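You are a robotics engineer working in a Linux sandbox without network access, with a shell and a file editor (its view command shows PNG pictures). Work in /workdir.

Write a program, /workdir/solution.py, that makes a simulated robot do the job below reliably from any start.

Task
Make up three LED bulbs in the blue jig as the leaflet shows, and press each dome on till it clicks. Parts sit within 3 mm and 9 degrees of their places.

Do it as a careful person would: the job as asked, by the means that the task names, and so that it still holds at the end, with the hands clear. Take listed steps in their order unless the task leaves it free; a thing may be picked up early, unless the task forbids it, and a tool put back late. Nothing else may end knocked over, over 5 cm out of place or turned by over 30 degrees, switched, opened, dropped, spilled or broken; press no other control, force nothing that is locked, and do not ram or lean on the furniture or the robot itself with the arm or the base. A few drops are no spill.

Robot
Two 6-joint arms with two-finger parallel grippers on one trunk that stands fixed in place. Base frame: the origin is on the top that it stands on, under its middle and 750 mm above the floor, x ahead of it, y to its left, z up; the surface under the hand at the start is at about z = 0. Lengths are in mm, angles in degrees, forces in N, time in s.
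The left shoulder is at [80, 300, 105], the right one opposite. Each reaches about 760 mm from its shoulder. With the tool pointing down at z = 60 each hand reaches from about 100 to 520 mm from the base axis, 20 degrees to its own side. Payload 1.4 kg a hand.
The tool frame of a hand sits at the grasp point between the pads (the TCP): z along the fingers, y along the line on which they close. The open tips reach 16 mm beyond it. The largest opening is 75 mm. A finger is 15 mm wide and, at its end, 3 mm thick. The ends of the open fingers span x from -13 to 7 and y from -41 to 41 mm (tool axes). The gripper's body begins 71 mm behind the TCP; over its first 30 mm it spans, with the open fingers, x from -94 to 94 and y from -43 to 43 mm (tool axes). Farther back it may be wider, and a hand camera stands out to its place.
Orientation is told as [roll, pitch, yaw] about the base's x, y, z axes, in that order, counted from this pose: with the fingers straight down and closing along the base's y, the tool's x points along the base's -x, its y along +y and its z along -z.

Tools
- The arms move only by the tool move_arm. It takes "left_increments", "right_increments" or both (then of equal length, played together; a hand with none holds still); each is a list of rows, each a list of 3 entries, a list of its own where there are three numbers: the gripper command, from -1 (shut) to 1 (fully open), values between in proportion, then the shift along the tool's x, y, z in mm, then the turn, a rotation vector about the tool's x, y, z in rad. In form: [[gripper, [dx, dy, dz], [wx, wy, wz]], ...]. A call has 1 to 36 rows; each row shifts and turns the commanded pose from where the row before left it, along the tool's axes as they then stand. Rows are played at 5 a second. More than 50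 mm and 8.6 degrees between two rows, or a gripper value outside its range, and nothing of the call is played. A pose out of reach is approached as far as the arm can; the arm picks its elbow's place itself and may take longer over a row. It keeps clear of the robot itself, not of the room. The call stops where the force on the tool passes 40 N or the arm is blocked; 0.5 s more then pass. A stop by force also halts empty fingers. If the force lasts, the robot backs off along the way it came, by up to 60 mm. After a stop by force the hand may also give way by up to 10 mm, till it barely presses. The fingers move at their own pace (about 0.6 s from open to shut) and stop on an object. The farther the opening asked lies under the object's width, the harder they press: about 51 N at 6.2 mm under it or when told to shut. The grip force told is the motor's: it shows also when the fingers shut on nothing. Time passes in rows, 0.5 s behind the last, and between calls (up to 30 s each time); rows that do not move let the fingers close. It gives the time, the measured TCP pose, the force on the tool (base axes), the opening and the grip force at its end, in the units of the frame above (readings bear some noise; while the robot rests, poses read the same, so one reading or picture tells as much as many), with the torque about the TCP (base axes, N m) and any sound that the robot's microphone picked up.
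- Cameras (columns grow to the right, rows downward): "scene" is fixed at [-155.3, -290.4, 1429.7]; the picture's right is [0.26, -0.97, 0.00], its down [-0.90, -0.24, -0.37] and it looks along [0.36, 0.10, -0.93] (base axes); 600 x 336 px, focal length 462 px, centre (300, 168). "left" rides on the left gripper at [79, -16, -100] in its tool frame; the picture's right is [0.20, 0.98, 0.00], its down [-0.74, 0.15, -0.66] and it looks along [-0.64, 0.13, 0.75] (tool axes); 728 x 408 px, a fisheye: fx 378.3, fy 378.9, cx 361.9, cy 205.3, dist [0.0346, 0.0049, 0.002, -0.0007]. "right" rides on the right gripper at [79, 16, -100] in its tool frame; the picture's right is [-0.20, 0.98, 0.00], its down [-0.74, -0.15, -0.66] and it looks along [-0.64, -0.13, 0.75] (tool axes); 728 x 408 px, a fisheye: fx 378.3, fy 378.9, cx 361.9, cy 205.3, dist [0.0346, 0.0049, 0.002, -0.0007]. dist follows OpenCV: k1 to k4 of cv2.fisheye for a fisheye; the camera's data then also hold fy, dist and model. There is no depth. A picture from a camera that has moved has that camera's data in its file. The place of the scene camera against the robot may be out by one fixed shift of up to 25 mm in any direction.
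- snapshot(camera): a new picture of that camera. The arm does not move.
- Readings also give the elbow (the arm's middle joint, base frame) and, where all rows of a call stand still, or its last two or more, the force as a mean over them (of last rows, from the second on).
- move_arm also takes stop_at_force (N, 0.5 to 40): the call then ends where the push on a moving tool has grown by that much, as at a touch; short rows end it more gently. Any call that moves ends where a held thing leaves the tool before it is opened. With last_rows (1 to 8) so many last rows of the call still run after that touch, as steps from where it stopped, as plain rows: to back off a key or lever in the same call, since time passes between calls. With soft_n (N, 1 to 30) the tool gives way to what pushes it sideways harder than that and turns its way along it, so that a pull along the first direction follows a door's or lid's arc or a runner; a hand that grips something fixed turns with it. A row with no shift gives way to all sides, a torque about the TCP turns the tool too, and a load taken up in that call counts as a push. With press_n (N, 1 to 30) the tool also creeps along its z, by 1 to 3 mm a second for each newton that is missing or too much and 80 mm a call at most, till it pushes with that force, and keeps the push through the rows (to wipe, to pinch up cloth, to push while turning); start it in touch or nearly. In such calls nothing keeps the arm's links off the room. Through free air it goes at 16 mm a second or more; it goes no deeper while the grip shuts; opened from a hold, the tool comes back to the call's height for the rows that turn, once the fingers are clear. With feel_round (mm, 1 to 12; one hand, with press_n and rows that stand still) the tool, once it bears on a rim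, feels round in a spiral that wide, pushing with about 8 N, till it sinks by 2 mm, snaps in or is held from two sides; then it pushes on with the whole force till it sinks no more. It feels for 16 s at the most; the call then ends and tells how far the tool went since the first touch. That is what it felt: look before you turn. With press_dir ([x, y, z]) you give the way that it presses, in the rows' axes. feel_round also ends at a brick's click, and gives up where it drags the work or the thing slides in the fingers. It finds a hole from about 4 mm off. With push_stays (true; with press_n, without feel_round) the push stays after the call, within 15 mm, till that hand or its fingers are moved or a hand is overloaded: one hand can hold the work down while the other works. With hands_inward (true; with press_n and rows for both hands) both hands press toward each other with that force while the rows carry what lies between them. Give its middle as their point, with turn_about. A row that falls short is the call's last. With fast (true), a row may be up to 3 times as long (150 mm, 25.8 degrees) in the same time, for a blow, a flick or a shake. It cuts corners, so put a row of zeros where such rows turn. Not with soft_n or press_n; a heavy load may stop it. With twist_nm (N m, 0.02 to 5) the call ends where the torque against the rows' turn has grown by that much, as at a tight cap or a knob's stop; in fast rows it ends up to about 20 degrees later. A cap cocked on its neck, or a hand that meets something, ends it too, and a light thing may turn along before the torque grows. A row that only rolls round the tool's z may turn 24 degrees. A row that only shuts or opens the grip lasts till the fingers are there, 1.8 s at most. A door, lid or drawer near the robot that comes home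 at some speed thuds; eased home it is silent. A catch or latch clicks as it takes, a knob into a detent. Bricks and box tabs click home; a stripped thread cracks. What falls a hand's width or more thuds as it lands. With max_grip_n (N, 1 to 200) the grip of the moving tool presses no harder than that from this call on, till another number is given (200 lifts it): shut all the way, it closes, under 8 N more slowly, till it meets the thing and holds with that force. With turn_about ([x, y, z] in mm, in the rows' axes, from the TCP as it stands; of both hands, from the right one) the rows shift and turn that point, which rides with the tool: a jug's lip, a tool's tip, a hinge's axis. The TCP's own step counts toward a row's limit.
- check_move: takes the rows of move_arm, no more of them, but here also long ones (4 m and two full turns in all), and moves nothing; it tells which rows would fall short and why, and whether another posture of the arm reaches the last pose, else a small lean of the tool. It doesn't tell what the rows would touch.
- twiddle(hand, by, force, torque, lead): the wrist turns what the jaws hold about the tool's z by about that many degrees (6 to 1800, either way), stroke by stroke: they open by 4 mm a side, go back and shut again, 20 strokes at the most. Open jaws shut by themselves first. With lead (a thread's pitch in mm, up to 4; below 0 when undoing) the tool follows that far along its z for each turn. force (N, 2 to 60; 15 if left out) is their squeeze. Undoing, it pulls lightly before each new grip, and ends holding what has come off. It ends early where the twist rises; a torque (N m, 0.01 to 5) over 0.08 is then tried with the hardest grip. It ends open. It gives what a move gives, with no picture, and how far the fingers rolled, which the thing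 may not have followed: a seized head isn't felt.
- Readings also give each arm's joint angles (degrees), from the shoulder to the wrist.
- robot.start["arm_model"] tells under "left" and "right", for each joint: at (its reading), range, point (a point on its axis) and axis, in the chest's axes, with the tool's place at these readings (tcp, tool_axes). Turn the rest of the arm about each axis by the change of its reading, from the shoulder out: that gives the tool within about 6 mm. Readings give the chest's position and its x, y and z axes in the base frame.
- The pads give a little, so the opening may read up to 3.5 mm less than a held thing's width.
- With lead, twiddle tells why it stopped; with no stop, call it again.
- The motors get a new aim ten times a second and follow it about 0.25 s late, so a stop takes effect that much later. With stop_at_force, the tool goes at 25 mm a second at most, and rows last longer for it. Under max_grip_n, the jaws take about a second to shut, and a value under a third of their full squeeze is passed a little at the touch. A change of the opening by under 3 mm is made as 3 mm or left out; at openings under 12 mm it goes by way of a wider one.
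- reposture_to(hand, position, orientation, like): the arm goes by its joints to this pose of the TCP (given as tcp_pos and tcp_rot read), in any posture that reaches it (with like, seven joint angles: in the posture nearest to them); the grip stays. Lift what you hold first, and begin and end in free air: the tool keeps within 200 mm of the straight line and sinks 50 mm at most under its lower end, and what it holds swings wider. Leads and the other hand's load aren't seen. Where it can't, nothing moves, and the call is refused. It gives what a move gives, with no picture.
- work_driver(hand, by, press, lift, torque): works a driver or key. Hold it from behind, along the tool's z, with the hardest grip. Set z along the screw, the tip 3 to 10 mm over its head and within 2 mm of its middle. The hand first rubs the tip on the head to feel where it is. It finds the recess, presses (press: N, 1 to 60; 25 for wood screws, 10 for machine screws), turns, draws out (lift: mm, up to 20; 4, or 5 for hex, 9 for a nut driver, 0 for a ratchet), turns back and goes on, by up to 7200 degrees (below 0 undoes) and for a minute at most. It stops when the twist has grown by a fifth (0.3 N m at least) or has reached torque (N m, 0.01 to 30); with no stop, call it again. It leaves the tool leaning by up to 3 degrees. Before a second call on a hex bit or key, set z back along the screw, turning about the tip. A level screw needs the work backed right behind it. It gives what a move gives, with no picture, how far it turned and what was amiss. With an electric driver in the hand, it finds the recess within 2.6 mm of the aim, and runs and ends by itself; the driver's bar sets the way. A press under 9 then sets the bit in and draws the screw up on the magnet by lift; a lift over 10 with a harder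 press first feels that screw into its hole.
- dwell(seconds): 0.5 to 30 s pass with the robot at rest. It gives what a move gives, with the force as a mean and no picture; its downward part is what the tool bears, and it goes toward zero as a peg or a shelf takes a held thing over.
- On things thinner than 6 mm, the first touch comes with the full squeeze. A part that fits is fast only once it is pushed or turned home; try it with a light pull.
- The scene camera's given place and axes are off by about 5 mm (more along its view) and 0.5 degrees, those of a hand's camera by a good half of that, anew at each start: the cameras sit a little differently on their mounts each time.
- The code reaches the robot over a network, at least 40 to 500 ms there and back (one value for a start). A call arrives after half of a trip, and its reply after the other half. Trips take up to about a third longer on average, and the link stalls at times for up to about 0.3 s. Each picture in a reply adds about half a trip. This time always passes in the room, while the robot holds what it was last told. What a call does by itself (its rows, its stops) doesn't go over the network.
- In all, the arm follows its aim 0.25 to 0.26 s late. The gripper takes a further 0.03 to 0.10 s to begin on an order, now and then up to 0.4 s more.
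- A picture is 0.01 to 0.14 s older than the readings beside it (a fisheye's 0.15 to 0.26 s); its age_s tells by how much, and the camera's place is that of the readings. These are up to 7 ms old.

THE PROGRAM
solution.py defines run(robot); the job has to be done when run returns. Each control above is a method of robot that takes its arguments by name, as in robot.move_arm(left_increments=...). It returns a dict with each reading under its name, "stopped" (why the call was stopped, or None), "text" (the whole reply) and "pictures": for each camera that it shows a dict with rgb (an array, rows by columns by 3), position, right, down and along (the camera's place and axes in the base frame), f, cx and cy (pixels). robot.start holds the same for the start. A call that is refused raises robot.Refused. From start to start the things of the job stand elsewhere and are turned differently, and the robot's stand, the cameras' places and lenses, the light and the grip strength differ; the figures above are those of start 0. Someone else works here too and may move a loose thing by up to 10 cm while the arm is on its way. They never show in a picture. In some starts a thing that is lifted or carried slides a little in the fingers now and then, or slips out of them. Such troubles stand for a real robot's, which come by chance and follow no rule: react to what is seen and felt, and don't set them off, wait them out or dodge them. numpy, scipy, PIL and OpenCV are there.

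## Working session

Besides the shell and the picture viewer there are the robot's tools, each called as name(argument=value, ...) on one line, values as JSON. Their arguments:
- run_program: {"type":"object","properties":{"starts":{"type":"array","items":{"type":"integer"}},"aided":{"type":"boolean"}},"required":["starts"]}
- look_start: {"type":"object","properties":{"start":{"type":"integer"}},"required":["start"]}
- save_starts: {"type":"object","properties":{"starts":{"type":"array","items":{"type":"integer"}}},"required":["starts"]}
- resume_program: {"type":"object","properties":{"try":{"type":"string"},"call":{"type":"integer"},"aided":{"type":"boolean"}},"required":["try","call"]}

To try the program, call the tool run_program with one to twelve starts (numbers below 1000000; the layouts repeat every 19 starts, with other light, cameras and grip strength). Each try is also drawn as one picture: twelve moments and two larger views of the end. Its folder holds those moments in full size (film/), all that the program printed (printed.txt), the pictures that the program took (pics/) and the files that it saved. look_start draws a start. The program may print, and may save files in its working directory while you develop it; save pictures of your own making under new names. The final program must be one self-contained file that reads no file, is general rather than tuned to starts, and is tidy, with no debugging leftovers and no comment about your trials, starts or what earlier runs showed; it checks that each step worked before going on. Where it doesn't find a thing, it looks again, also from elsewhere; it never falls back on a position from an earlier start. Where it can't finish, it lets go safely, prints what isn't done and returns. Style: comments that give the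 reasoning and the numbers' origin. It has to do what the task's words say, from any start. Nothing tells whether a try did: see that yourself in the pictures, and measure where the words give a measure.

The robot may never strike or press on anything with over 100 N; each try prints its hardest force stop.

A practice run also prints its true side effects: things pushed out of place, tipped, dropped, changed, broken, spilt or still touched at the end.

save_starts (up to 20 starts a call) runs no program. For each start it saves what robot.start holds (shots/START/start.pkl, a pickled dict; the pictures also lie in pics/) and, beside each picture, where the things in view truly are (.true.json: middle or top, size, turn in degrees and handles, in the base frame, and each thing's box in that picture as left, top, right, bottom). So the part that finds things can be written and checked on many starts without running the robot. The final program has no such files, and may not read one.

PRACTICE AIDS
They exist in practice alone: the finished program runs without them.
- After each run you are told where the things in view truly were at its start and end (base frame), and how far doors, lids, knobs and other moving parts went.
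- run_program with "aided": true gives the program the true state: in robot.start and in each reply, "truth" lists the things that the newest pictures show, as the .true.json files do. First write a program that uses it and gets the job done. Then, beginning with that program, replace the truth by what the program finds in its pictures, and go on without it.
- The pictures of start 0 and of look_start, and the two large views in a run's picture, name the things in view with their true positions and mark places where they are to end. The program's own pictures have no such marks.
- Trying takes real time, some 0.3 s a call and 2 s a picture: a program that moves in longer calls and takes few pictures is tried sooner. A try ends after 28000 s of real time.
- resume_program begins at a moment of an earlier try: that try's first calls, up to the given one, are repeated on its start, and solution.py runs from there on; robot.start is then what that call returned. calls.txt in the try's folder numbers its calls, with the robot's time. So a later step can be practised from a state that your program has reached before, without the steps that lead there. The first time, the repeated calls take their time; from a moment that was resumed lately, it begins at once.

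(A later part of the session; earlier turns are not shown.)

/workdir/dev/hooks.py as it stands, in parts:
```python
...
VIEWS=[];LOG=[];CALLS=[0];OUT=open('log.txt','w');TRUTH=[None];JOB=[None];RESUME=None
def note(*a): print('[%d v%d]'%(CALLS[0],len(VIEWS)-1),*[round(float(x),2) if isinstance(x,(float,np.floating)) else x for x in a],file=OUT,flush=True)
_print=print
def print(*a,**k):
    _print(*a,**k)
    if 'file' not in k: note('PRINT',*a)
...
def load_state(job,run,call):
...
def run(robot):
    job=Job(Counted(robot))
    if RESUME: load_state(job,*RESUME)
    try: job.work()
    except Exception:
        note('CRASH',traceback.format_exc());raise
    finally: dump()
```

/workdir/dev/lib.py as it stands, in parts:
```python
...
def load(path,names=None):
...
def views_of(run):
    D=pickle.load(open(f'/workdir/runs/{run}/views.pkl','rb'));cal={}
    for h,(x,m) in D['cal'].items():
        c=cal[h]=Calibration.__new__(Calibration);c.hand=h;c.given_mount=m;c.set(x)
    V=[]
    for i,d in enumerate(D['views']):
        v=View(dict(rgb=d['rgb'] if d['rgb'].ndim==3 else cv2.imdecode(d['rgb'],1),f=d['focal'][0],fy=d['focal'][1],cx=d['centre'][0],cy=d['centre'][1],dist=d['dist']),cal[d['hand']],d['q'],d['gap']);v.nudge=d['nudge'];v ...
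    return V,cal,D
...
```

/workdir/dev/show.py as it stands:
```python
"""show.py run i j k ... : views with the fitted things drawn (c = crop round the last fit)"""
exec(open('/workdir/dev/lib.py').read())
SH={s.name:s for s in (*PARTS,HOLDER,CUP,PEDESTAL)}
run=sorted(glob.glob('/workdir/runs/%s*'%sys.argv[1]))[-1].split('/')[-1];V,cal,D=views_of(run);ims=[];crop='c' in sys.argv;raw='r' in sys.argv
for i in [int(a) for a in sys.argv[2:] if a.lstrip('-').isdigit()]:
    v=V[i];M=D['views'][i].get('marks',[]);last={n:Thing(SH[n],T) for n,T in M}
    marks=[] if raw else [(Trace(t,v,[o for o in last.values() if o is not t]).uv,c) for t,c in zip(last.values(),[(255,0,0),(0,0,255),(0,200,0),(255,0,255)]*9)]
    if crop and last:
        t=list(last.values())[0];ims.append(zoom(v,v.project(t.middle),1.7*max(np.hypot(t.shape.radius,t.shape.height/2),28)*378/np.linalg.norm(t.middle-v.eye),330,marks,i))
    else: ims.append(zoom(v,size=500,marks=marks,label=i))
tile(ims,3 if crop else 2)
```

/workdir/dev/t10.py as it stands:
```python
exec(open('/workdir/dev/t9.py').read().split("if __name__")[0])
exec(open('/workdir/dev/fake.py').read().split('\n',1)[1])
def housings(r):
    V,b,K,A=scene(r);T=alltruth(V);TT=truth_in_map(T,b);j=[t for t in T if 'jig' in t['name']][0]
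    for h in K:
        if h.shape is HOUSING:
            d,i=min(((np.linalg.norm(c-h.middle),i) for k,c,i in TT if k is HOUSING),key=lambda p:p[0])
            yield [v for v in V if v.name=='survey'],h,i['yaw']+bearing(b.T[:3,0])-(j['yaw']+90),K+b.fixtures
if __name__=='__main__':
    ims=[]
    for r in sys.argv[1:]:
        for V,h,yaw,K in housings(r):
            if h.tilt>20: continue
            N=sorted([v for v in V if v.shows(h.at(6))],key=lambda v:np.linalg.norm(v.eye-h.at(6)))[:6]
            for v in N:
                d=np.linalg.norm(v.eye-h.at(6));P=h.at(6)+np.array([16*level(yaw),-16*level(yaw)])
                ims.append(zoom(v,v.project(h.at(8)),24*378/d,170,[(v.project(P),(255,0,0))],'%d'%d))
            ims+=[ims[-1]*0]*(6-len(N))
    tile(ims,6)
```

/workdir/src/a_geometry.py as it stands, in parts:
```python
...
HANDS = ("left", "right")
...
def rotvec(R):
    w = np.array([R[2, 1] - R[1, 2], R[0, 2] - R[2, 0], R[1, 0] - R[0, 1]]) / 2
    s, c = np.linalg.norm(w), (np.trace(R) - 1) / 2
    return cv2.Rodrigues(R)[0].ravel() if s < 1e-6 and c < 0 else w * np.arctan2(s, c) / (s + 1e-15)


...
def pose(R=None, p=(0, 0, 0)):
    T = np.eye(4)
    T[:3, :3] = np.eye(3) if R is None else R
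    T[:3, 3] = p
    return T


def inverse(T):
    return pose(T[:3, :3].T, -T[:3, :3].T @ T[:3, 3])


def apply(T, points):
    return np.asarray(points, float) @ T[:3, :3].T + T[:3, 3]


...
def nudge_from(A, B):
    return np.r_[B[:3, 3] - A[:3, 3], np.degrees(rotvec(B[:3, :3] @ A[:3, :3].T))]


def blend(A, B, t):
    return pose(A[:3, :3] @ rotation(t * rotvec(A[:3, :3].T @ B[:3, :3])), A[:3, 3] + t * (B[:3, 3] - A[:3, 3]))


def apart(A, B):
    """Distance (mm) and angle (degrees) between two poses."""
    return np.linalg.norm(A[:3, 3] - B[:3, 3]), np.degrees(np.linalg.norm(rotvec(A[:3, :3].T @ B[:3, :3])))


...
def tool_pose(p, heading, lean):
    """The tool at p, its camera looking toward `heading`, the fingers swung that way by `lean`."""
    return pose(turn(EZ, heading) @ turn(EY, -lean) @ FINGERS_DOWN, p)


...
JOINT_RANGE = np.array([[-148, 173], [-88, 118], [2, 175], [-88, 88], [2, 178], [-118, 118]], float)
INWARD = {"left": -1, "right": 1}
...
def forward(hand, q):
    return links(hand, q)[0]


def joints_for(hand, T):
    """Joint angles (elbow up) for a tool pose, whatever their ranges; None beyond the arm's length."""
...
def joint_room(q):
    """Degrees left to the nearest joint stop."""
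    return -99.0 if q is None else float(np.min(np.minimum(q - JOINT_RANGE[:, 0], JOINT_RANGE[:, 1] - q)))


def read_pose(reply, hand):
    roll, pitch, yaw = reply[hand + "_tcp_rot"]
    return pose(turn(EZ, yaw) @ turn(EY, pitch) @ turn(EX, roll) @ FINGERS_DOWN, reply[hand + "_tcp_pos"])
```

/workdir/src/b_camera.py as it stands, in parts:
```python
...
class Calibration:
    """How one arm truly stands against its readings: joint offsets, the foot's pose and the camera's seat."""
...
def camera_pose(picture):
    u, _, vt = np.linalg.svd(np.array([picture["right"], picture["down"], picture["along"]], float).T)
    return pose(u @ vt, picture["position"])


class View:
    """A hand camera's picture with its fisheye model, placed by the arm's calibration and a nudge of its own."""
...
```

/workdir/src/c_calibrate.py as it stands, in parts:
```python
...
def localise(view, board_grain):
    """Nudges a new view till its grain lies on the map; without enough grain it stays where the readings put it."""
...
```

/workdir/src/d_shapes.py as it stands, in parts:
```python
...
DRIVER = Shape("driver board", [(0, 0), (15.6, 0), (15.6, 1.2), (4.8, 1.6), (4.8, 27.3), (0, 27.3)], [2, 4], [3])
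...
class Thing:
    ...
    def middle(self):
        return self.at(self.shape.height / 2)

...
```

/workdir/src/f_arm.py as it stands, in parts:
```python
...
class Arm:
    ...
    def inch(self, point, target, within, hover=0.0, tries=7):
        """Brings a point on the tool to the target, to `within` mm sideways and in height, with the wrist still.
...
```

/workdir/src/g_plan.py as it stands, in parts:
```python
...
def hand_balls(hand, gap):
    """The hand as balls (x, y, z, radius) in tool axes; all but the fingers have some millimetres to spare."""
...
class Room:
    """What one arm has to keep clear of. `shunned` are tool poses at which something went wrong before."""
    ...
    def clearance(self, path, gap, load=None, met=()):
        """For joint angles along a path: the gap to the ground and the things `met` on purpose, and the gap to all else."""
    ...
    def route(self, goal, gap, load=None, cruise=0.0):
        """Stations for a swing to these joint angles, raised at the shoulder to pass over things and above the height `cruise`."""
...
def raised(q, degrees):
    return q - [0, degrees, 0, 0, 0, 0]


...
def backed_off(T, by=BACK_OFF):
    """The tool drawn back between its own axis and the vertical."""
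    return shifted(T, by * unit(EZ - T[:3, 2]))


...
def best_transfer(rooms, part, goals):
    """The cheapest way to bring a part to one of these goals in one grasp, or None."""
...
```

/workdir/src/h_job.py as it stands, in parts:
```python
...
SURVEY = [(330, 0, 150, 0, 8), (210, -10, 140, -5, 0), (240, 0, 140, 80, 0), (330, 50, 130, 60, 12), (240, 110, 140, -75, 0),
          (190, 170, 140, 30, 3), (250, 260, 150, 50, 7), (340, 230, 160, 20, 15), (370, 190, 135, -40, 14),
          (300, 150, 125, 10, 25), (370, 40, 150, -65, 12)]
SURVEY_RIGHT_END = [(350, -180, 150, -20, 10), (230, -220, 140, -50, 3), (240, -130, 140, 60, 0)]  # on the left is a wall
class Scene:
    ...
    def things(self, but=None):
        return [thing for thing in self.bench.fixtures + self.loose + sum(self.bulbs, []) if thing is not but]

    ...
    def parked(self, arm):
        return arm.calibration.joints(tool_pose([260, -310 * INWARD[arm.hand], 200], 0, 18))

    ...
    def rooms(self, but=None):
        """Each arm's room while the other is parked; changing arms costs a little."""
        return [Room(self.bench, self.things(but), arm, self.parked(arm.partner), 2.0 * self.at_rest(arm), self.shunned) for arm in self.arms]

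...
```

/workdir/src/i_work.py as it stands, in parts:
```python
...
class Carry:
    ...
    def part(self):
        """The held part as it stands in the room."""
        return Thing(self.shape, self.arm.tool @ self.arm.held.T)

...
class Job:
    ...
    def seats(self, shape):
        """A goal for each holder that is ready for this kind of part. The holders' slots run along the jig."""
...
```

```bash
cd /workdir; grep -v inch runs/027_start0/log.txt | cut -c1-200
```

```text
[52 v24] pins -24.09 1.19
[57 v25] take housing left 30 [410.13 233.29  45.27] 0.85 [-0.44  0.15  0.14  0.05  0.56  0.  ] 0.75
[59 v25] at [-0.88  0.1  -0.59  0.06  0.42 -0.03]
[61 v25] gap 54.1 55.6 [-0.77  0.11 -0.69  0.07  0.41 -0.03] 32.6
[64 v26] held [ 0.34  0.13  0.07  0.1   0.21 -0.06] 0.86
[65 v26]    to 26 0 0 -> [ 0.2   2.16 21.71  0.6   0.3   0.14]
[66 v26]    to 25 0 0 -> [-0.87  2.06 21.72  0.48  0.35  0.09]
[67 v27] held [-0.52  0.1   0.53 -0.03 -0.29  0.01] 0.86
[67 v27] TRIAL 0 size 1.3 aside [-0. -0.  0.] seen [-0.72  1.42 20.95  0.29  0.28  0.09] corr [ 0.23  0.5  -1.32] [ 0.07 -0.21 -0.22 -0.08 -0.03 -0.  ]
[68 v27]    to 12.5 0 0 -> [ 0.3  -0.78 13.34 -0.21 -0.09  0.07]
[69 v27]    to 6 0 0 -> [-0.27 -1.35  6.92 -0.21 -0.09 -0.13]
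[70 v27]    to -4 0 0 -> [ 0.61 -1.28 -1.13 -0.37 -0.24  0.01]
[70 v27] RESULT -1.13
[71 v27]    to 25 0 0 -> [-0.47  0.4  24.81 -0.03 -0.02 -0.02]
[72 v27]    to 25 0 0 -> [-0.17 -0.06 25.71 -0.06  0.06  0.03]
[73 v28] held [-0.45  0.14  0.18 -0.16 -0.43  0.09] 0.82
[73 v28] TRIAL 1 size 1.8 aside [-0.  0.  0.] seen [ 0.07 -0.65 26.01 -0.45 -0.23  0.05] corr [ 0.29  0.48 -1.09] [ 0.07 -0.2  -0.17 -0.13 -0.   -0.02]
[74 v28]    to 12.5 0 0 -> [ 1.06 -1.01 13.68 -0.33 -0.27  0.1 ]
[75 v28]    to 6 0 0 -> [ 0.32 -1.01  6.98 -0.36 -0.2  -0.15]
[76 v28]    to -4 0 0 -> [ 0.99 -1.36 -0.98 -0.55 -0.26 -0.05]
[76 v28] RESULT -0.98
[77 v28]    to 25 0 0 -> [-0.51  1.68 24.38  0.2   0.01  0.07]
[78 v28]    to 25 0 0 -> [-0.18  0.79 25.11  0.05 -0.14  0.01]
[79 v29] held [-0.39  0.03  0.19 -0.03 -0.29  0.01] 0.82
[79 v29] TRIAL 2 size 1.3 aside [0. 0. 0.] seen [ 0.3   0.78 24.89 -0.18 -0.22  0.09] corr [ 0.67  0.7  -1.33] [ 0.06 -0.11 -0.31 -0.07 -0.06 -0.01]
[80 v29]    to 12.5 0 0 -> [ 0.57 -0.41 14.27 -0.18 -0.22 -0.01]
[81 v29]    to 6 0 0 -> [ 0.48 -0.71  7.49 -0.31 -0.17 -0.06]
[82 v29]    to -4 0 0 -> [ 0.25 -1.12 -1.12 -0.3  -0.17 -0.06]
[82 v29] RESULT -1.12
[83 v29]    to 25 0 0 -> [-0.04  0.34 23.21  0.13  0.08 -0.1 ]
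[84 v29]    to 25 0 0 -> [ 0.4  -0.06 23.13  0.04  0.05 -0.  ]
[85 v30] held [-0.39  0.1   0.24  0.01 -0.52 -0.01] 0.86
[85 v30] TRIAL 3 size 1.8 aside [0. 0. 0.] seen [-0.06 -1.18 23.49 -0.53 -0.03 -0.22] corr [-0.07  0.12 -0.95] [ 0.08 -0.15 -0.41  0.05 -0.04  0.  ]
[86 v30]    to 12.5 0 0 -> [ 0.48 -0.86 14.24 -0.31 -0.04  0.03]
[87 v30]    to 6 0 0 -> [ 0.51 -1.55  8.02 -0.31 -0.04 -0.07]
[88 v30]    to -4 0 0 -> [ 0.26 -1.77 -0.44 -0.49 -0.1  -0.07]
[88 v30] RESULT -0.44
[89 v30]    to 25 0 0 -> [-0.01  0.14 26.9  -0.09 -0.05  0.08]
[90 v30]    to 25 0 0 -> [-0.26 -0.81 27.39 -0.12  0.03 -0.06]
[91 v31] held [-0.58  0.07  0.19 -0.16 -0.6   0.08] 0.89
[91 v31] TRIAL 4 size 1.3 aside [ 0.58 -1.38  0.  ] seen [ 0.27 -0.78 27.29 -0.67 -0.28  0.06] corr [ 0.34  0.7  -1.16] [ 0.08 -0.03 -0.38 -0.07  0.    0.01]
[92 v31]    to 12.5 0 0 -> [ 0.31 -1.08 16.68 -0.3  -0.14  0.07]
[93 v31]    to 12 2 0 -> [ 1.7  -0.85 11.44 -0.05  0.04  0.23]
[94 v31]    to 6 0 0 -> [ 0.58 -1.52  5.09  0.05  0.08 -0.07]
[95 v31]    to -4 0 0 -> [ 1.67 -1.83 -0.83 -0.23 -0.03  0.02]
[95 v31] RESULT -0.83
[96 v31]    to 25 0 0 -> [ 0.69  0.66 25.6   0.2  -0.06  0.12]
[97 v31]    to 25 0 0 -> [ 1.54 -0.84 25.95 -0.02 -0.05 -0.13]
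[98 v32] held [-0.09  0.1  -0.04 -0.05 -0.17  0.03] 0.86
[98 v32] TRIAL 5 size 1.8 aside [ 1.28 -0.78  0.  ] seen [ 1.11 -1.44 26.25 -0.2  -0.13 -0.17] corr [-0.24  0.17 -0.93] [ 0.09 -0.04 -0.28 -0.15  0.02  0.07]
[99 v32]    to 12.5 0 0 -> [ 0.51 -1.54 13.63 -0.16  0.08 -0.16]
[100 v32]    to 6 0 0 -> [ 0.74 -1.7   6.3  -0.07  0.12 -0.06]
[101 v32]    to -4 0 0 -> [ 1.2  -1.98 -0.76 -0.25  0.05 -0.06]
[101 v32] RESULT -0.76
[102 v32]    to 25 0 0 -> [ 0.11  0.1  23.46  0.21  0.22  0.05]
[103 v32]    to 25 0 0 -> [-0.45 -0.07 25.54  0.25  0.15  0.19]
[104 v33] held [-0.17 -0.03 -0.19  0.08 -0.36 -0.04] 0.86
[104 v33] TRIAL 6 size 1.3 aside [-1.18 -0.93  0.  ] seen [ 0.16  0.4  24.91 -0.12  0.19  0.24] corr [ 0.34  0.68 -1.8 ] [ 0.14 -0.17  0.01 -0.41 -0.    0.05]
[105 v33]    to 12.5 0 0 -> [-0.63 -2.21 13.17 -0.18  0.08  0.08]
[106 v33]    to 6 0 0 -> [ 0.04 -1.69  5.86 -0.08  0.11  0.18]
[107 v33]    to -4 0 0 -> [ 0.04 -2.12 -1.57 -0.43 -0.11  0.02]
[107 v33] RESULT -1.57
[108 v33]    to 25 0 0 -> [-0.86 -0.51 23.75  0.03  0.05 -0.17]
[109 v33]    to 25 0 0 -> [-0.18 -2.18 25.66 -0.09  0.1  -0.02]
[110 v34] held [ 0.2   0.02 -0.17 -0.01  0.29  0.  ] 0.82
[110 v34] TRIAL 7 size 1.8 aside [-0.19 -1.49  0.  ] seen [ 0.16 -1.79 26.55  0.19  0.07  0.02] corr [ 0.75  0.77 -0.97] [ 0.15 -0.24  0.16 -0.49  0.05  0.04]
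[111 v34]    to 12.5 0 0 -> [ 0.58 -2.29 13.54 -0.25 -0.19  0.15]
[112 v34]    to 6 0 0 -> [ 0.86 -2.35  6.14 -0.22 -0.27 -0.  ]
[113 v34]    to -4 0 0 -> [ 0.43 -2.97 -0.56 -0.28 -0.39 -0.06]
[113 v34] RESULT -0.56
[114 v34]    to 25 0 0 -> [ 0.11 -0.88 26.13 -0.07 -0.13 -0.24]
[115 v34]    to 25 0 0 -> [-0.42 -2.07 25.11 -0.13 -0.24 -0.1 ]
[116 v35] held [ 0.74 -0.04 -0.41  0.05  0.88 -0.03] 0.86
[116 v35] TRIAL 8 size 1.3 aside [-2.41 -0.68  0.  ] seen [-0.28 -1.22 25.32  0.72  0.   -0.01] corr [ 1.07  0.86 -0.78] [ 0.17 -0.36  0.32 -0.46  0.03  0.12]
[117 v35]    to 12.5 0 0 -> [-0.38 -1.53 10.54  0.13 -0.39  0.16]
[118 v35]    to 6 0 0 -> [-0.9  -1.53  5.85  0.04 -0.43  0.06]
[119 v35]    to -4 0 0 -> [-0.22 -2.21 -0.88 -0.22 -0.62 -0.1 ]
[119 v35] RESULT -0.88
[120 v35]    to 25 0 0 -> [-1.37 -0.16 23.67  0.06  0.04 -0.16]
[121 v35]    to 25 0 0 -> [ 0.54 -1.36 26.2  -0.03  0.01 -0.07]
[122 v36] held [-0.73  0.35 -0.42 -0.32 -1.01  0.17] 0.84
[122 v36] TRIAL 9 size 1.8 aside [ 2.29 -0.99  0.  ] seen [-0.83 -2.84 26.65 -0.93 -0.46 -0.3 ] corr [-0.72 -0.21 -1.05] [ 0.09 -0.29  0.33 -0.51  0.02  0.07]
[123 v36]    to 12.5 0 0 -> [ 2.12 -2.49 14.95 -0.34 -0.35 -0.04]
[124 v36]    to 6 0 0 -> [ 1.34 -2.02  6.   -0.15  0.01 -0.17]
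[125 v36]    to -4 0 0 -> [ 0.75 -2.55 -0.68 -0.34 -0.06 -0.18]
[125 v36] RESULT -0.68
[126 v36]    to 25 0 0 -> [-0.71 -0.47 22.14  0.1   0.2  -0.01]
[127 v36]    to 25 0 0 -> [ 0.12 -1.85 22.92  0.17  0.03 -0.02]
[128 v37] held [ 0.11 -0.02 -0.33  0.02 -0.1  -0.01] 0.84
[128 v37] TRIAL 10 size 1.3 aside [ 1.01 -2.29  0.  ] seen [ 1.07 -0.95 23.26  0.04  0.03  0.05] corr [ 0.31  0.42 -0.95] [ 0.05 -0.26  0.11 -0.38 -0.02  0.05]
[129 v37]    to 12.5 0 0 -> [ 0.72 -2.54 13.64 -0.05  0.01  0.04]
[130 v37]    to 6 0 0 -> [ 1.79 -1.43  6.23  0.14  0.08  0.25]
[131 v37]    to -4 0 0 -> [ 1.15 -2.47 -0.52 -0.23 -0.06  0.14]
[131 v37] RESULT -0.52
[132 v37]    to 25 0 0 -> [ 0.28 -1.03 23.77 -0.05 -0.   -0.05]
[133 v37]    to 25 0 0 -> [ 2.66 -1.35 26.54 -0.22 -0.17 -0.11]
[134 v38] held [ 0.48 -0.01 -0.22 -0.04  0.73  0.02] 0.87
[134 v38] TRIAL 11 size 1.8 aside [2.5  0.04 0.  ] seen [ 1.66 -1.32 26.44  0.53 -0.12 -0.19] corr [-0.45 -0.21 -1.03] [ 0.02 -0.26  0.23 -0.39 -0.02  0.06]
[135 v38]    to 12.5 0 0 -> [ 1.29 -1.31 11.01  0.14  0.12  0.02]
[136 v38]    to 6 0 0 -> [ 1.25 -1.33  4.56 -0.09  0.13 -0.23]
[137 v38]    to -4 0 0 -> [ 1.34 -1.67 -0.88 -0.43 -0.09 -0.09]
[137 v38] RESULT -0.88
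[138 v38]    to 25 0 0 -> [-0.61 -0.02 23.97  0.29 -0.    0.02]
```

```bash
cd /workdir
python3 dev/show.py 025 116 122 126 130 134 148 c
```

```text
(no output)
```

View /workdir/v/a.png

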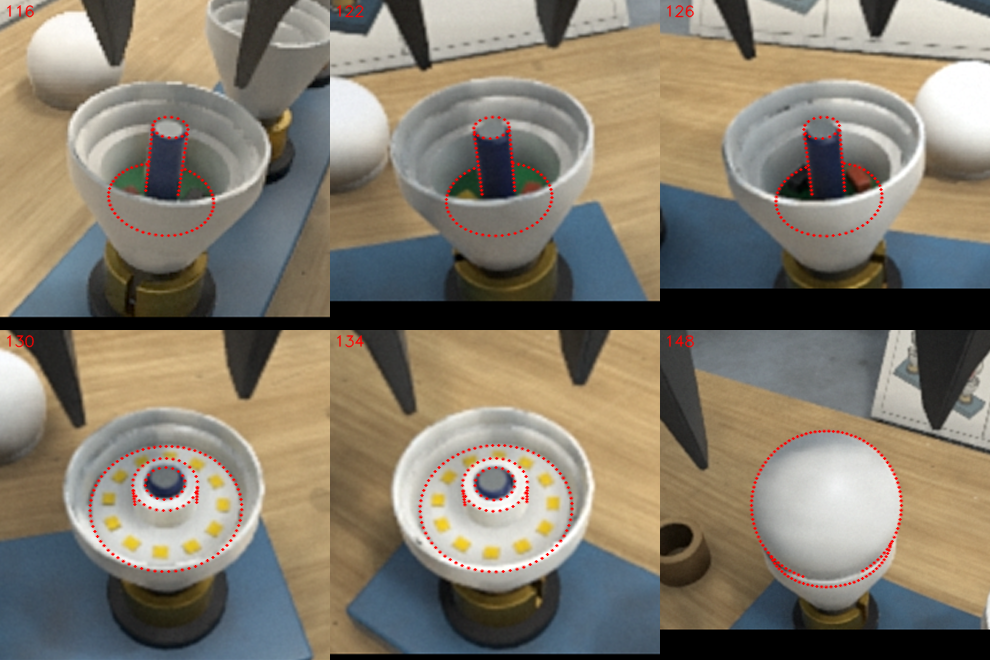

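```bash
cd /workdir; cat > dev/t14.py <<'E'
exec(open('/workdir/dev/lib.py').read())
R=pickle.load(open('runs/026_start0/dither.pkl','rb'))
for k in range(0,64,8):
    G=R[k:k+8];e=np.array([r[3]-r[2] for r in G]);t=np.array([nudge_from(forward(r[0],r[2]),forward(r[0],r[3])) for r in G])
    print(G[0][0],G[0][2].round(),e.mean(0),t.mean(0),t.std(0))
E
python3 dev/t14.py; sed -n 60,64p runs/027_start0/calls.txt | cut -c1-600; cat runs/027_start0/printed.txt | head
```

```text
left [58. 27. 70. 54. 97. 15.] [ 0.    0.02  0.22 -0.06 -0.01 -0.04] [-0.3   0.45 -1.31  0.16  0.09 -0.04] [0.59 0.63 1.03 0.18 0.09 0.09]
left [58. 27. 70. 54. 97. 15.] [-0.02  0.02  0.26 -0.03 -0.05 -0.04] [-0.41  0.7  -1.6   0.2   0.15 -0.04] [0.56 1.04 1.4  0.18 0.13 0.11]
left [58. 27. 71. 54. 97. 15.] [-0.03  0.05  0.37 -0.1  -0.08 -0.07] [-0.43  0.8  -2.34  0.26  0.2  -0.07] [0.52 0.51 0.78 0.12 0.11 0.09]
left [58. 27. 71. 54. 97. 15.] [ 0.06  0.02  0.31 -0.13 -0.04  0.02] [-0.83  0.15 -1.76  0.15  0.14 -0.07] [0.47 0.52 1.26 0.16 0.12 0.13]
right [ 26. -11. 111.  54.  91.  -2.] [-0.1   0.    0.04  0.03 -0.18 -0.03] [-0.26 -0.12 -0.28  0.11  0.13 -0.  ] [0.39 0.51 0.74 0.15 0.23 0.07]
right [ 25. -11. 111.  54.  90.  -2.] [-0.04  0.06  0.04  0.03 -0.09  0.09] [-0.25  0.01 -0.49  0.05  0.16 -0.09] [0.37 0.38 0.72 0.09 0.14 0.08]
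right [ 26. -10. 112.  54.  90.  -2.] [-0.06  0.03  0.1  -0.03 -0.1   0.06] [-0.22 -0.1  -0.65  0.06  0.14 -0.08] [0.54 0.49 0.8  0.09 0.12 0.11]
right [ 25. -11. 111.  54.  91.  -2.] [-0.18 -0.05  0.29 -0.08 -0.13 -0.03] [-0.53 -0.84 -1.32  0.02  0.19 -0.09] [0.51 0.42 0.4  0.1  0.1  0.11]
60 103.2 s move_arm
61 104.7 s move_arm
62 106.3 s move_arm
63 110.4 s move_arm
64 110.5 s snapshot
```

```bash
cd /workdir; mkdir -p old; cp -r src old/src_025; cat > src/f_arm.py <<'E'


# ------------------------------------------------------------------ motion
# Friction holds each joint till its command leads by about half a degree, and then it slips by as much. A command
# that trembles from row to row by a little more than that keeps the joints sliding: they follow its mean, and a
# chamfer can guide a part. When the tremor fades they come to rest within about 0.1 degrees.

TREMOR = np.array([0.38, 1.05, -1.05, 0.75, 0.6, 0.6])      # degrees; the signs make it nearly cancel at the fingertips
GEAR_PLAY = np.array([0.15, 0.02, 0.03, 0.04, 0.04, 0.04])  # degrees by which a link trails its motor
STIFFNESS = np.array([80.0, 80, 80, 10, 10, 10])            # N m per rad, from pressing the shut fingers on the board
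FULL_GAP = 75.0
PINCH = np.array([1.5, 0.0, 9.0])  # the spot on the pads that meets a part's axis (tool axes)


class Mishap(Exception):
    """A step did not go as planned; the job looks again and tries anew."""


class Arm:
    """Moves one arm in true coordinates: calibration, friction and gear play are allowed for here."""

    def __init__(self, robot, hand):
        self.robot, self.hand = robot, hand
        self.calibration, self.correction = Calibration(hand, robot.start), pose()
        # The robot takes only steps, so its command is known only by reckoning; `doubt` is how little that is trusted.
        self.q = self.command = joints_for(hand, read_pose(robot.start, hand))
        self.doubt, self.play = 0.8, np.zeros(6)
        self.opening, self.held, self.partner, self.clicked = FULL_GAP, None, None, False
        self.read(robot.start)

    def read(self, reply):
        q = joints_for(self.hand, read_pose(reply, self.hand))
        q = self.q if q is None else q
        self.play = np.clip(self.play - (q - self.q), -GEAR_PLAY, GEAR_PLAY)
        self.q, self.gap = q, reply[self.hand + "_finger_gap"]
        self.listen(reply)

    def listen(self, reply):
        self.clicked |= any(word in str(reply.get("heard", "")) for word in ("snap", "click"))

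    def tool_at(self, q):
        return self.correction @ self.calibration.tool(q)

    @property
    def tool(self):
        return self.tool_at(self.q + self.play)

    def slopes(self, q, point):
        """How a point that rides on the tool moves with each joint, in mm per degree."""
        return np.array([apply(self.tool_at(q + 0.01 * e), point) - apply(self.tool_at(q), point) for e in np.eye(6)]).T / 0.01

    def joints(self, T):
        """Joint angles for a pose; if the wrist would come to its stops, the fingertips still get there."""
        q = self.calibration.joints(inverse(self.correction) @ T)
        if joint_room(q) >= 1.5:
            return q
        q = np.clip(self.command if q is None else q, JOINT_RANGE[:, 0] + 1.5, JOINT_RANGE[:, 1] - 1.5)
        for _ in range(5):
            short = apply(T, PINCH) - apply(self.tool_at(q), PINCH)
            q = q + np.r_[np.clip(np.linalg.solve(self.slopes(q, PINCH)[:, :3], short), -8, 8), 0, 0, 0]
        if joint_room(q) < -1 or np.linalg.norm(short) > 1:
            raise Mishap("out of reach")
        return q

    def send(self, commands, **options):
        """Plays commanded joint angles, one a row."""
        rows, at = [], forward(self.hand, self.command)
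        commands = np.clip(commands, JOINT_RANGE[:, 0], JOINT_RANGE[:, 1])
        for q in commands:
            goal = forward(self.hand, q)
            distance, degrees = apart(at, goal)
            parts = int(max(distance / 48, degrees / 8.3)) + 1
            for T in [blend(at, goal, k / parts) for k in range(1, parts + 1)]:
                step, at = inverse(at) @ T, T
                rows.append([2 * self.opening / FULL_GAP - 1, step[:3, 3].tolist(), rotvec(step[:3, :3]).tolist()])
        for first in range(0, len(rows), 36):
            try:
                reply = self.robot.move_arm(**{self.hand + "_increments": rows[first:first + 36]}, **options)
                self.read(reply)
                trouble = reply["stopped"] or next((key for key in reply if "out of reach" in key), None)
            except self.robot.Refused as refusal:
                trouble = str(refusal)
            if trouble:  # the command then lies somewhere within friction's reach of the readings
                self.command, self.doubt = self.q, 1.0
                raise Mishap(trouble)
        self.command = commands[-1]

    def ease(self, poses, pace=3.0, vigour=1.0, touching=False):
        """Straight through these tool poses at about `pace` mm a row, trembling."""
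        path, at = [], self.tool_at(self.command)
        for T in poses:
            distance, degrees = apart(at, T)
            count = int(max(distance, 2 * degrees) / pace) + 1
            path, at = path + [self.joints(blend(at, T, k / count)) for k in range(1, count + 1)], T
        sizes = np.r_[np.full(len(path), vigour), np.linspace(vigour, 0.3, 6)[1:], 0]
        self.send(np.array(path + path[-1:] * 6) + np.outer(sizes * (-1) ** np.arange(len(sizes)), TREMOR))
        self.play = np.zeros(6)
        if not touching:  # in free air the joints have come to rest on the true command
            self.command = self.command + self.doubt * np.clip(self.q - self.command, -1.5 * self.doubt, 1.5 * self.doubt)
            self.doubt = max(0.6 * self.doubt, 0.4)

    def reach(self, T, within, tries=4):
        """Eases the fingertips to their place at T, again and more briskly till they are `within` so many mm; returns the miss."""
        for k in range(tries):
            self.ease([T], pace=5.0, vigour=1 + 0.15 * k)
            miss = np.linalg.norm(apply(self.tool, PINCH) - apply(T, PINCH))
            note("    reach", nudge_from(T, self.tool), miss, self.command - self.q)
            if miss < within:
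                break
        return miss

    def press(self, force, point):
        """Presses straight down at a point on the tool: each joint is led by what its share of the load bends it."""
        levers = -np.degrees(self.slopes(self.q, point)[2]) / 1000
        self.send(np.linspace(self.command, self.q + np.degrees(force * levers / STIFFNESS), 4)[[1, 2, 3, 3]])

    def swing(self, stations, pace=35.0):
        """Through these joint angles by even turns of all joints, starting and ending gently."""
        self.correction, self.doubt = pose(), max(self.doubt, 0.6)
        stations = np.array([self.command] + list(stations))
        poses = [forward(self.hand, q) for q in stations]
        lengths = [max(apart(A, B)[0], 5 * apart(A, B)[1], 5 * abs(b - a).max(), 1e-3)
                   for A, B, a, b in zip(poses, poses[1:], stations, stations[1:])]
        along = np.r_[0, np.cumsum(lengths)]
        speeds = np.r_[0.3, 0.7, np.ones(int(along[-1] / pace)), 0.7, 0.3, 0]
        self.send(np.array([np.interp(np.cumsum(speeds) / speeds.sum() * along[-1], along, q) for q in stations.T]).T)

    def grip(self, opening, force=200.0):
        """Opens or shuts. Moving fingers shake loose a joint that is about to slip, so all are first put at ease."""
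        self.send([self.q])
        self.opening = opening
        self.send([self.command] * 2, max_grip_n=force)

    def look(self, board_grain=None):
        reply = self.robot.snapshot(camera=self.hand)
        picture = reply["pictures"][self.hand]
        self.listen(reply)
        # The camera's given place is a second reading of the joints, with noise of its own.
        again = joints_for(self.hand, camera_pose(picture) @ inverse(self.calibration.given_mount))
        view = View(picture, self.calibration, (self.q if again is None else (self.q + again) / 2) + self.play, self.gap)
        if board_grain is not None:
            localise(view, board_grain)
            self.correction = view.T @ inverse(self.calibration.tool(self.q + self.play) @ self.calibration.mount)
        return view
E
cat dev/fake.py | head -60; cat dev/t11.py | head -40
```

```text
exec(open('/workdir/dev/lib.py').read())
class Fake:
    def __init__(s,c): s.calibration=c;s.hand=c.hand
    def joints(s,T): return s.calibration.joints(T)
def scene(r):
    V,cal=loadcal('006_start%s'%r);H,K=pickle.load(open(f'runs/006_start{r}/found.pkl','rb'))
    b=Bench([Thing(HOLDER,T) for T in H]);K=[Thing(PARTS[k],T) for k,T in K]
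    A=[Fake(cal[h]) for h in HANDS];A[0].partner,A[1].partner=A[1],A[0]
    for a in A: a.q=a.joints(tool_pose([260,-INWARD[a.hand]*310,180],0,14))
    return V,b,K,A
exec(open('/workdir/dev/t10.py').read().rsplit("if __name__",1)[0])
PIN_R,PIN_Z=12.3,6.0
def pin_scores(housing, views, others, R=PIN_R,Z=PIN_Z,ring=2.4,w=2.0,cap=0.15):
    angles=np.arange(0,360,3)
    pins=apply(housing.T,np.array([R*level(a) for a in angles])+Z*EZ)
    round_=np.array([level(a)[:2] for a in range(0,360,30)])
    total,weight=np.zeros((2,len(angles)))
    for view in views:
        uv=view.project(pins);distance=np.linalg.norm(pins[0]-view.eye)
        seen=view.inside(uv,8)&(sample(view.hand_mask(),uv)==0)
        if distance>450 or not seen.any(): continue
        for o in [housing]+others: seen&=~o.hides(pins,view.eye)
        tones=np.log(cv2.GaussianBlur(view.rgb.astype(np.float32),(0,0),0.8)+20)@np.float32([[0.33,w],[0.34,0],[0.33,-w]])
        around=sample(tones,uv[:,None]+(1.2+ring*view.focal[0]/distance)*round_)
        c=sample(tones,uv)[:,None]
        spot=np.linalg.norm(c-(around[:,:6]+around[:,6:])/2,axis=-1).min(1)
        # along an edge, one neighbour always looks the same
        spot=np.minimum(spot,np.linalg.norm(c-around,axis=-1).min(1)*1.5)
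        spot=np.minimum(spot,cap)
        if seen.sum()>10:
            total+=seen*(spot-np.median(spot[seen]));weight+=seen
    return total.reshape(2,-1).sum(0),weight.reshape(2,-1).sum(0)
if __name__=='__main__':
    C=[(r,*x) for r in '1 2 5 6 8 13 16 17'.split() for x in housings(r)]
    def ev(show=False,**k):
        E=[];M=[]
        for r,V,h,yaw,K in C:
            if h.tilt>20: continue
            s,w=pin_scores(h,V,[o for o in K if o is not h and np.linalg.norm(o.middle-h.middle)<200],**k);s=ndimage.gaussian_filter1d(s,1.2,mode='wrap')
            a=np.arange(0,180,3)+bearing(h.T[:3,0]);e=wrap(a[s.argmax()]-yaw,180);near=abs(wrap(a-yaw,180))<20
            E.append(e);M.append((s[near].max()-s[~near].max())/s.max())
            if show: print(r,'err %.0f'%e,'peak %.3f other %.3f'%(s[near].max(),s[~near].max()),w[s.argmax()])
        E=np.array(E);print(k,'ok',np.sum(abs(E)<10),'/',len(E),'med %.1f'%np.median(abs(E)),'margin %.2f'%np.mean(M))
    ev(True)
    for k in [dict(Z=5),dict(Z=7),dict(Z=8),dict(R=11.7),dict(R=13),dict(ring=1.6),dict(ring=3.2),dict(w=1),dict(w=3)]: ev(**k)
```

```bash
cd /workdir; cat > dev/off.py <<'E'
"""offline job from a checkpoint: job=load('025_start0',349)"""
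exec(open('/workdir/dev/lib.py').read())
import os,re;os.chdir('/tmp')
exec(open('/workdir/dev/hooks.py').read());note=lambda *a:_print(*a)
class NoRobot:
    Refused=Exception
    def __init__(s,n): s.start=pickle.load(open('/workdir/shots/%d/start.pkl'%(n%19),'rb'))
def load(run,call):
    job=Job(NoRobot(int(run.split('start')[1])));VIEWS.clear();load_state(job,run,call);return job
E
cat > dev/t15.py <<'E'
exec(open('/workdir/dev/off.py').read())
job=load('025_start0',349);sc=job.scene;V,_,_=views_of('025_start0');arm=sc.arms[0];arm.q=V[97].q;print(V[97].hand,arm.q,sc.arms[1].q,sc.parked(sc.arms[1]))
part=[p for p in sc.loose if p.shape is DRIVER and p.middle[1]>200][0]
plan=best_transfer(sc.rooms(),part,job.seats(DRIVER));q=arm.calibration.joints(backed_off(plan.take));print(q,plan.cost)
room=Room(sc.bench,sc.things(),arm,sc.parked(arm.partner))
for up,down in ((0,0),(13,13),(34,34)):
    st=[arm.q,raised(arm.q,up),raised(q,down),q];path=np.vstack([np.linspace(a,b,5)[1:] for a,b in zip(st,st[1:])])
    print(up,*room.clearance(path,28),[round(joint_room(p)) for p in path])
print(room.route(q,28,None,88))
E
python3 dev/t15.py
```

```text
left [  7.56 -25.78 133.8   63.83  69.4  -56.66] [ 27.77 -10.33 107.16  59.98  95.17   9.16] [  0.18 -18.83 100.82  75.18  89.54  -5.4 ]
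PRINT left [  7.56 -25.78 133.8   63.83  69.4  -56.66] [ 27.77 -10.33 107.16  59.98  95.17   9.16] [  0.18 -18.83 100.82  75.18  89.54  -5.4 ]
[  4.15 -28.56 136.22  62.77  65.95 -60.12] 6.063509460333892
PRINT [  4.15 -28.56 136.22  62.77  65.95 -60.12] 6.063509460333892
0 [50. 50. 50. 50. 50. 50. 50. 50. 50. 50. 50. 50.] [28.45 28.45 28.45 28.45 27.12 25.85 24.64 23.51 23.51 23.51 23.51 23.51] [24, 24, 24, 24, 24, 25, 25, 25, 25, 25, 25, 25]
PRINT 0 [50. 50. 50. 50. 50. 50. 50. 50. 50. 50. 50. 50.] [28.45 28.45 28.45 28.45 27.12 25.85 24.64 23.51 23.51 23.51 23.51 23.51] [24, 24, 24, 24, 24, 25, 25, 25, 25, 25, 25, 25]
13 [50. 50. 50. 50. 50. 50. 50. 50. 50. 50. 50. 50.] [28.22 27.96 27.66 27.33 26.2  25.14 24.12 23.15 23.26 23.36 23.44 23.51] [24, 24, 24, 24, 24, 25, 25, 25, 25, 25, 25, 25]
PRINT 13 [50. 50. 50. 50. 50. 50. 50. 50. 50. 50. 50. 50.] [28.22 27.96 27.66 27.33 26.2  25.14 24.12 23.15 23.26 23.36 23.44 23.51] [24, 24, 24, 24, 24, 25, 25, 25, 25, 25, 25, 25]
34 [50. 50. 50. 50. 50. 50. 50. 50. 50. 50. 50. 50.] [27.77 26.88 25.78 24.5  23.85 23.22 22.62 22.05 22.57 22.99 23.3  23.51] [24, 24, 24, 24, 24, 25, 25, 25, 25, 25, 25, 25]
PRINT 34 [50. 50. 50. 50. 50. 50. 50. 50. 50. 50. 50. 50.] [27.77 26.88 25.78 24.5  23.85 23.22 22.62 22.05 22.57 22.99 23.3  23.51] [24, 24, 24, 24, 24, 25, 25, 25, 25, 25, 25, 25]
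[array([  7.56, -25.78, 133.8 ,  63.83,  69.4 , -56.66]), array([  4.15, -28.56, 136.22,  62.77,  65.95, -60.12]), array([  4.15, -28.56, 136.22,  62.77,  65.95, -60.12])]
PRINT [array([  7.56, -25.78, 133.8 ,  63.83,  69.4 , -56.66]), array([  4.15, -28.56, 136.22,  62.77,  65.95, -60.12]), array([  4.15, -28.56, 136.22,  62.77,  65.95, -60.12])]
```

```bash
cd /workdir; sed -i 's/^exec(open(.\/workdir\/dev\/hooks.py.).read());note=.*/exec(open("\/workdir\/dev\/hooks.py").read());print=_print;note=lambda *a:_print(*a)/' dev/off.py; cat > dev/t15.py <<'E'
exec(open('/workdir/dev/off.py').read())
job=load('025_start0',349);sc=job.scene;V,_,_=views_of('025_start0');arm=sc.arms[0];arm.q=V[97].q
part=[p for p in sc.loose if p.shape is DRIVER and p.middle[1]>200][0]
for k in range(4):
    plan=best_transfer(sc.rooms(),part,job.seats(DRIVER));q=arm.calibration.joints(backed_off(plan.take));print(q,plan.cost)
    room=Room(sc.bench,sc.things(),arm,sc.parked(arm.partner));sc.shunned+=[plan.take]
    r=room.route(q,28,None,88);print(r is not None)
    if r is None:
      for up,down in ((0,0),(13,13),(34,34)):
        st=[arm.q,raised(arm.q,up),raised(q,down),q];path=np.vstack([np.linspace(a,b,5)[1:] for a,b in zip(st,st[1:])])
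        print(up,*room.clearance(path,28),[round(joint_room(p)) for p in path])
      break
E
python3 dev/t15.py
```

```text
[  4.15 -28.56 136.22  62.77  65.95 -60.12] 6.063509460333892
True
[ 39.09 -21.68 132.2   69.21 123.02  91.41] 7.450790208475022
False
0 [50.   50.   50.   50.   50.   50.   47.53 50.   50.   50.   50.   50.  ] [28.45 28.45 28.45 28.45 -9.48 -7.52 30.77 28.51 28.51 28.51 28.51 28.51] [24, 24, 24, 24, 23, 21, 20, 19, 19, 19, 19, 19]
13 [50. 50. 50. 50. 50. 50. 50. 50. 50. 50. 50. 50.] [ 28.22  27.96  27.66  27.33 -11.18  -7.87   8.27  -4.33   3.51  11.61  19.96  28.51] [24, 24, 24, 24, 23, 21, 20, 19, 19, 19, 19, 19]
34 [50. 50. 50. 50. 50. 50. 50. 50. 50. 50. 50. 50.] [ 27.77  26.88  25.78  24.5  -17.3  -12.2  -25.99 -46.98 -31.57 -13.58   6.6   28.51] [24, 24, 24, 24, 23, 21, 20, 19, 19, 19, 19, 19]
```

```bash
cd /workdir; cat > dev/t16.py <<'E'
exec(open('/workdir/dev/lib.py').read())
for n in range(19):
    st=pickle.load(open('shots/%d/start.pkl'%n,'rb'));out=[]
    for h in HANDS[::-1]:
        s=INWARD[h];c=Calibration(h,st);q=joints_for(h,read_pose(st,h));x,y,z,hd,l=(SURVEY_RIGHT_END*(s>0)+SURVEY)[0]
        g=c.joints(tool_pose([x,s*(y-300),z],s*hd,l));B=hand_balls(h,75)
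        out.append((np.array(st[h+'_tcp_pos']).round(),np.array(st[h+'_tcp_rot']).round(),np.array([(apply(c.tool(p),B[:,:3])[:,2]-B[:,3]).min() for p in np.linspace(q,g,5)]).round()))
    print(n,*out[0],'|',*out[1])
E
python3 dev/t16.py
```

```text
0 [ 398. -294.  124.] [1. 1. 0.] [109. 115. 122. 128. 136.] | [395. 295. 108.] [-0.  1.  0.] [ 93. 107. 119. 128. 136.]
1 [ 397. -295.  120.] [ 1.  2. -0.] [105. 112. 120. 127. 136.] | [397. 295. 113.] [-0.  1.  0.] [ 99. 111. 121. 130. 136.]
2 [ 398. -295.  119.] [0. 2. 0.] [104. 111. 119. 127. 136.] | [393. 295. 115.] [-0.  2.  0.] [100. 112. 122. 130. 136.]
3 [ 397. -295.  119.] [ 0.  2. -0.] [104. 112. 119. 127. 136.] | [397. 296. 113.] [-0.  1.  0.] [ 98. 111. 121. 130. 136.]
4 [ 260. -480.  123.] [-0. -0. -0.] [107. 114. 121. 128. 136.] | [396. 295. 125.] [-0.  1.  0.] [110. 120. 127. 133. 136.]
5 [ 397. -296.  119.] [0. 2. 0.] [104. 112. 119. 127. 136.] | [398. 295. 108.] [-0.  1.  0.] [ 93. 107. 119. 128. 136.]
6 [ 397. -296.  119.] [ 0.  2. -0.] [104. 112. 119. 127. 136.] | [397. 295. 112.] [-0.  1.  0.] [ 98. 110. 121. 129. 136.]
7 [ 227. -507.  118.] [-0.  0. -0.] [101. 110. 118. 127. 136.] | [397. 295. 113.] [-0.  1.  0.] [ 98. 111. 121. 130. 136.]
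8 [ 262. -476.  117.] [ 0.  0. -0.] [101. 110. 118. 127. 136.] | [392. 295. 114.] [-0.  2.  0.] [ 99. 111. 121. 130. 136.]
9 [ 397. -296.  119.] [ 0.  2. -0.] [104. 112. 119. 127. 136.] | [396. 295. 112.] [-0.  1.  0.] [ 98. 110. 121. 129. 136.]
10 [ 397. -296.  119.] [1. 2. 1.] [104. 112. 119. 127. 136.] | [396. 295. 118.] [-0.  1.  0.] [103. 114. 124. 131. 136.]
11 [ 398. -296.  119.] [ 0.  2. -0.] [104. 112. 119. 127. 136.] | [397. 296. 113.] [-0.  1.  0.] [ 98. 111. 121. 130. 136.]
12 [ 395. -295.  126.] [ 0.  2. -0.] [111. 117. 123. 129. 136.] | [397. 295. 124.] [-0.  1.  0.] [109. 119. 127. 132. 136.]
13 [ 398. -296.  119.] [ 0.  2. -0.] [104. 112. 119. 127. 136.] | [397. 296. 113.] [-0.  1.  0.] [ 98. 111. 121. 130. 136.]
14 [ 397. -295.  119.] [0. 2. 0.] [104. 112. 119. 127. 136.] | [397. 295. 111.] [-0.  1.  0.] [ 96. 109. 120. 129. 136.]
15 [ 396. -295.  119.] [0. 2. 0.] [104. 112. 119. 127. 136.] | [396. 295. 112.] [-0.  1.  0.] [ 98. 110. 121. 129. 136.]
16 [ 398. -296.  119.] [0. 2. 1.] [104. 112. 119. 127. 136.] | [396. 296. 112.] [-0.  1.  0.] [ 98. 111. 121. 129. 136.]
17 [ 399. -296.  119.] [ 0.  1. -0.] [104. 112. 119. 127. 136.] | [397. 295. 113.] [-1.  1.  0.] [ 98. 110. 121. 129. 136.]
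18 [ 255. -483.  117.] [-0.  0. -0.] [101. 109. 118. 127. 136.] | [398. 295. 111.] [-1.  1.  0.] [ 96. 110. 120. 129. 136.]
```

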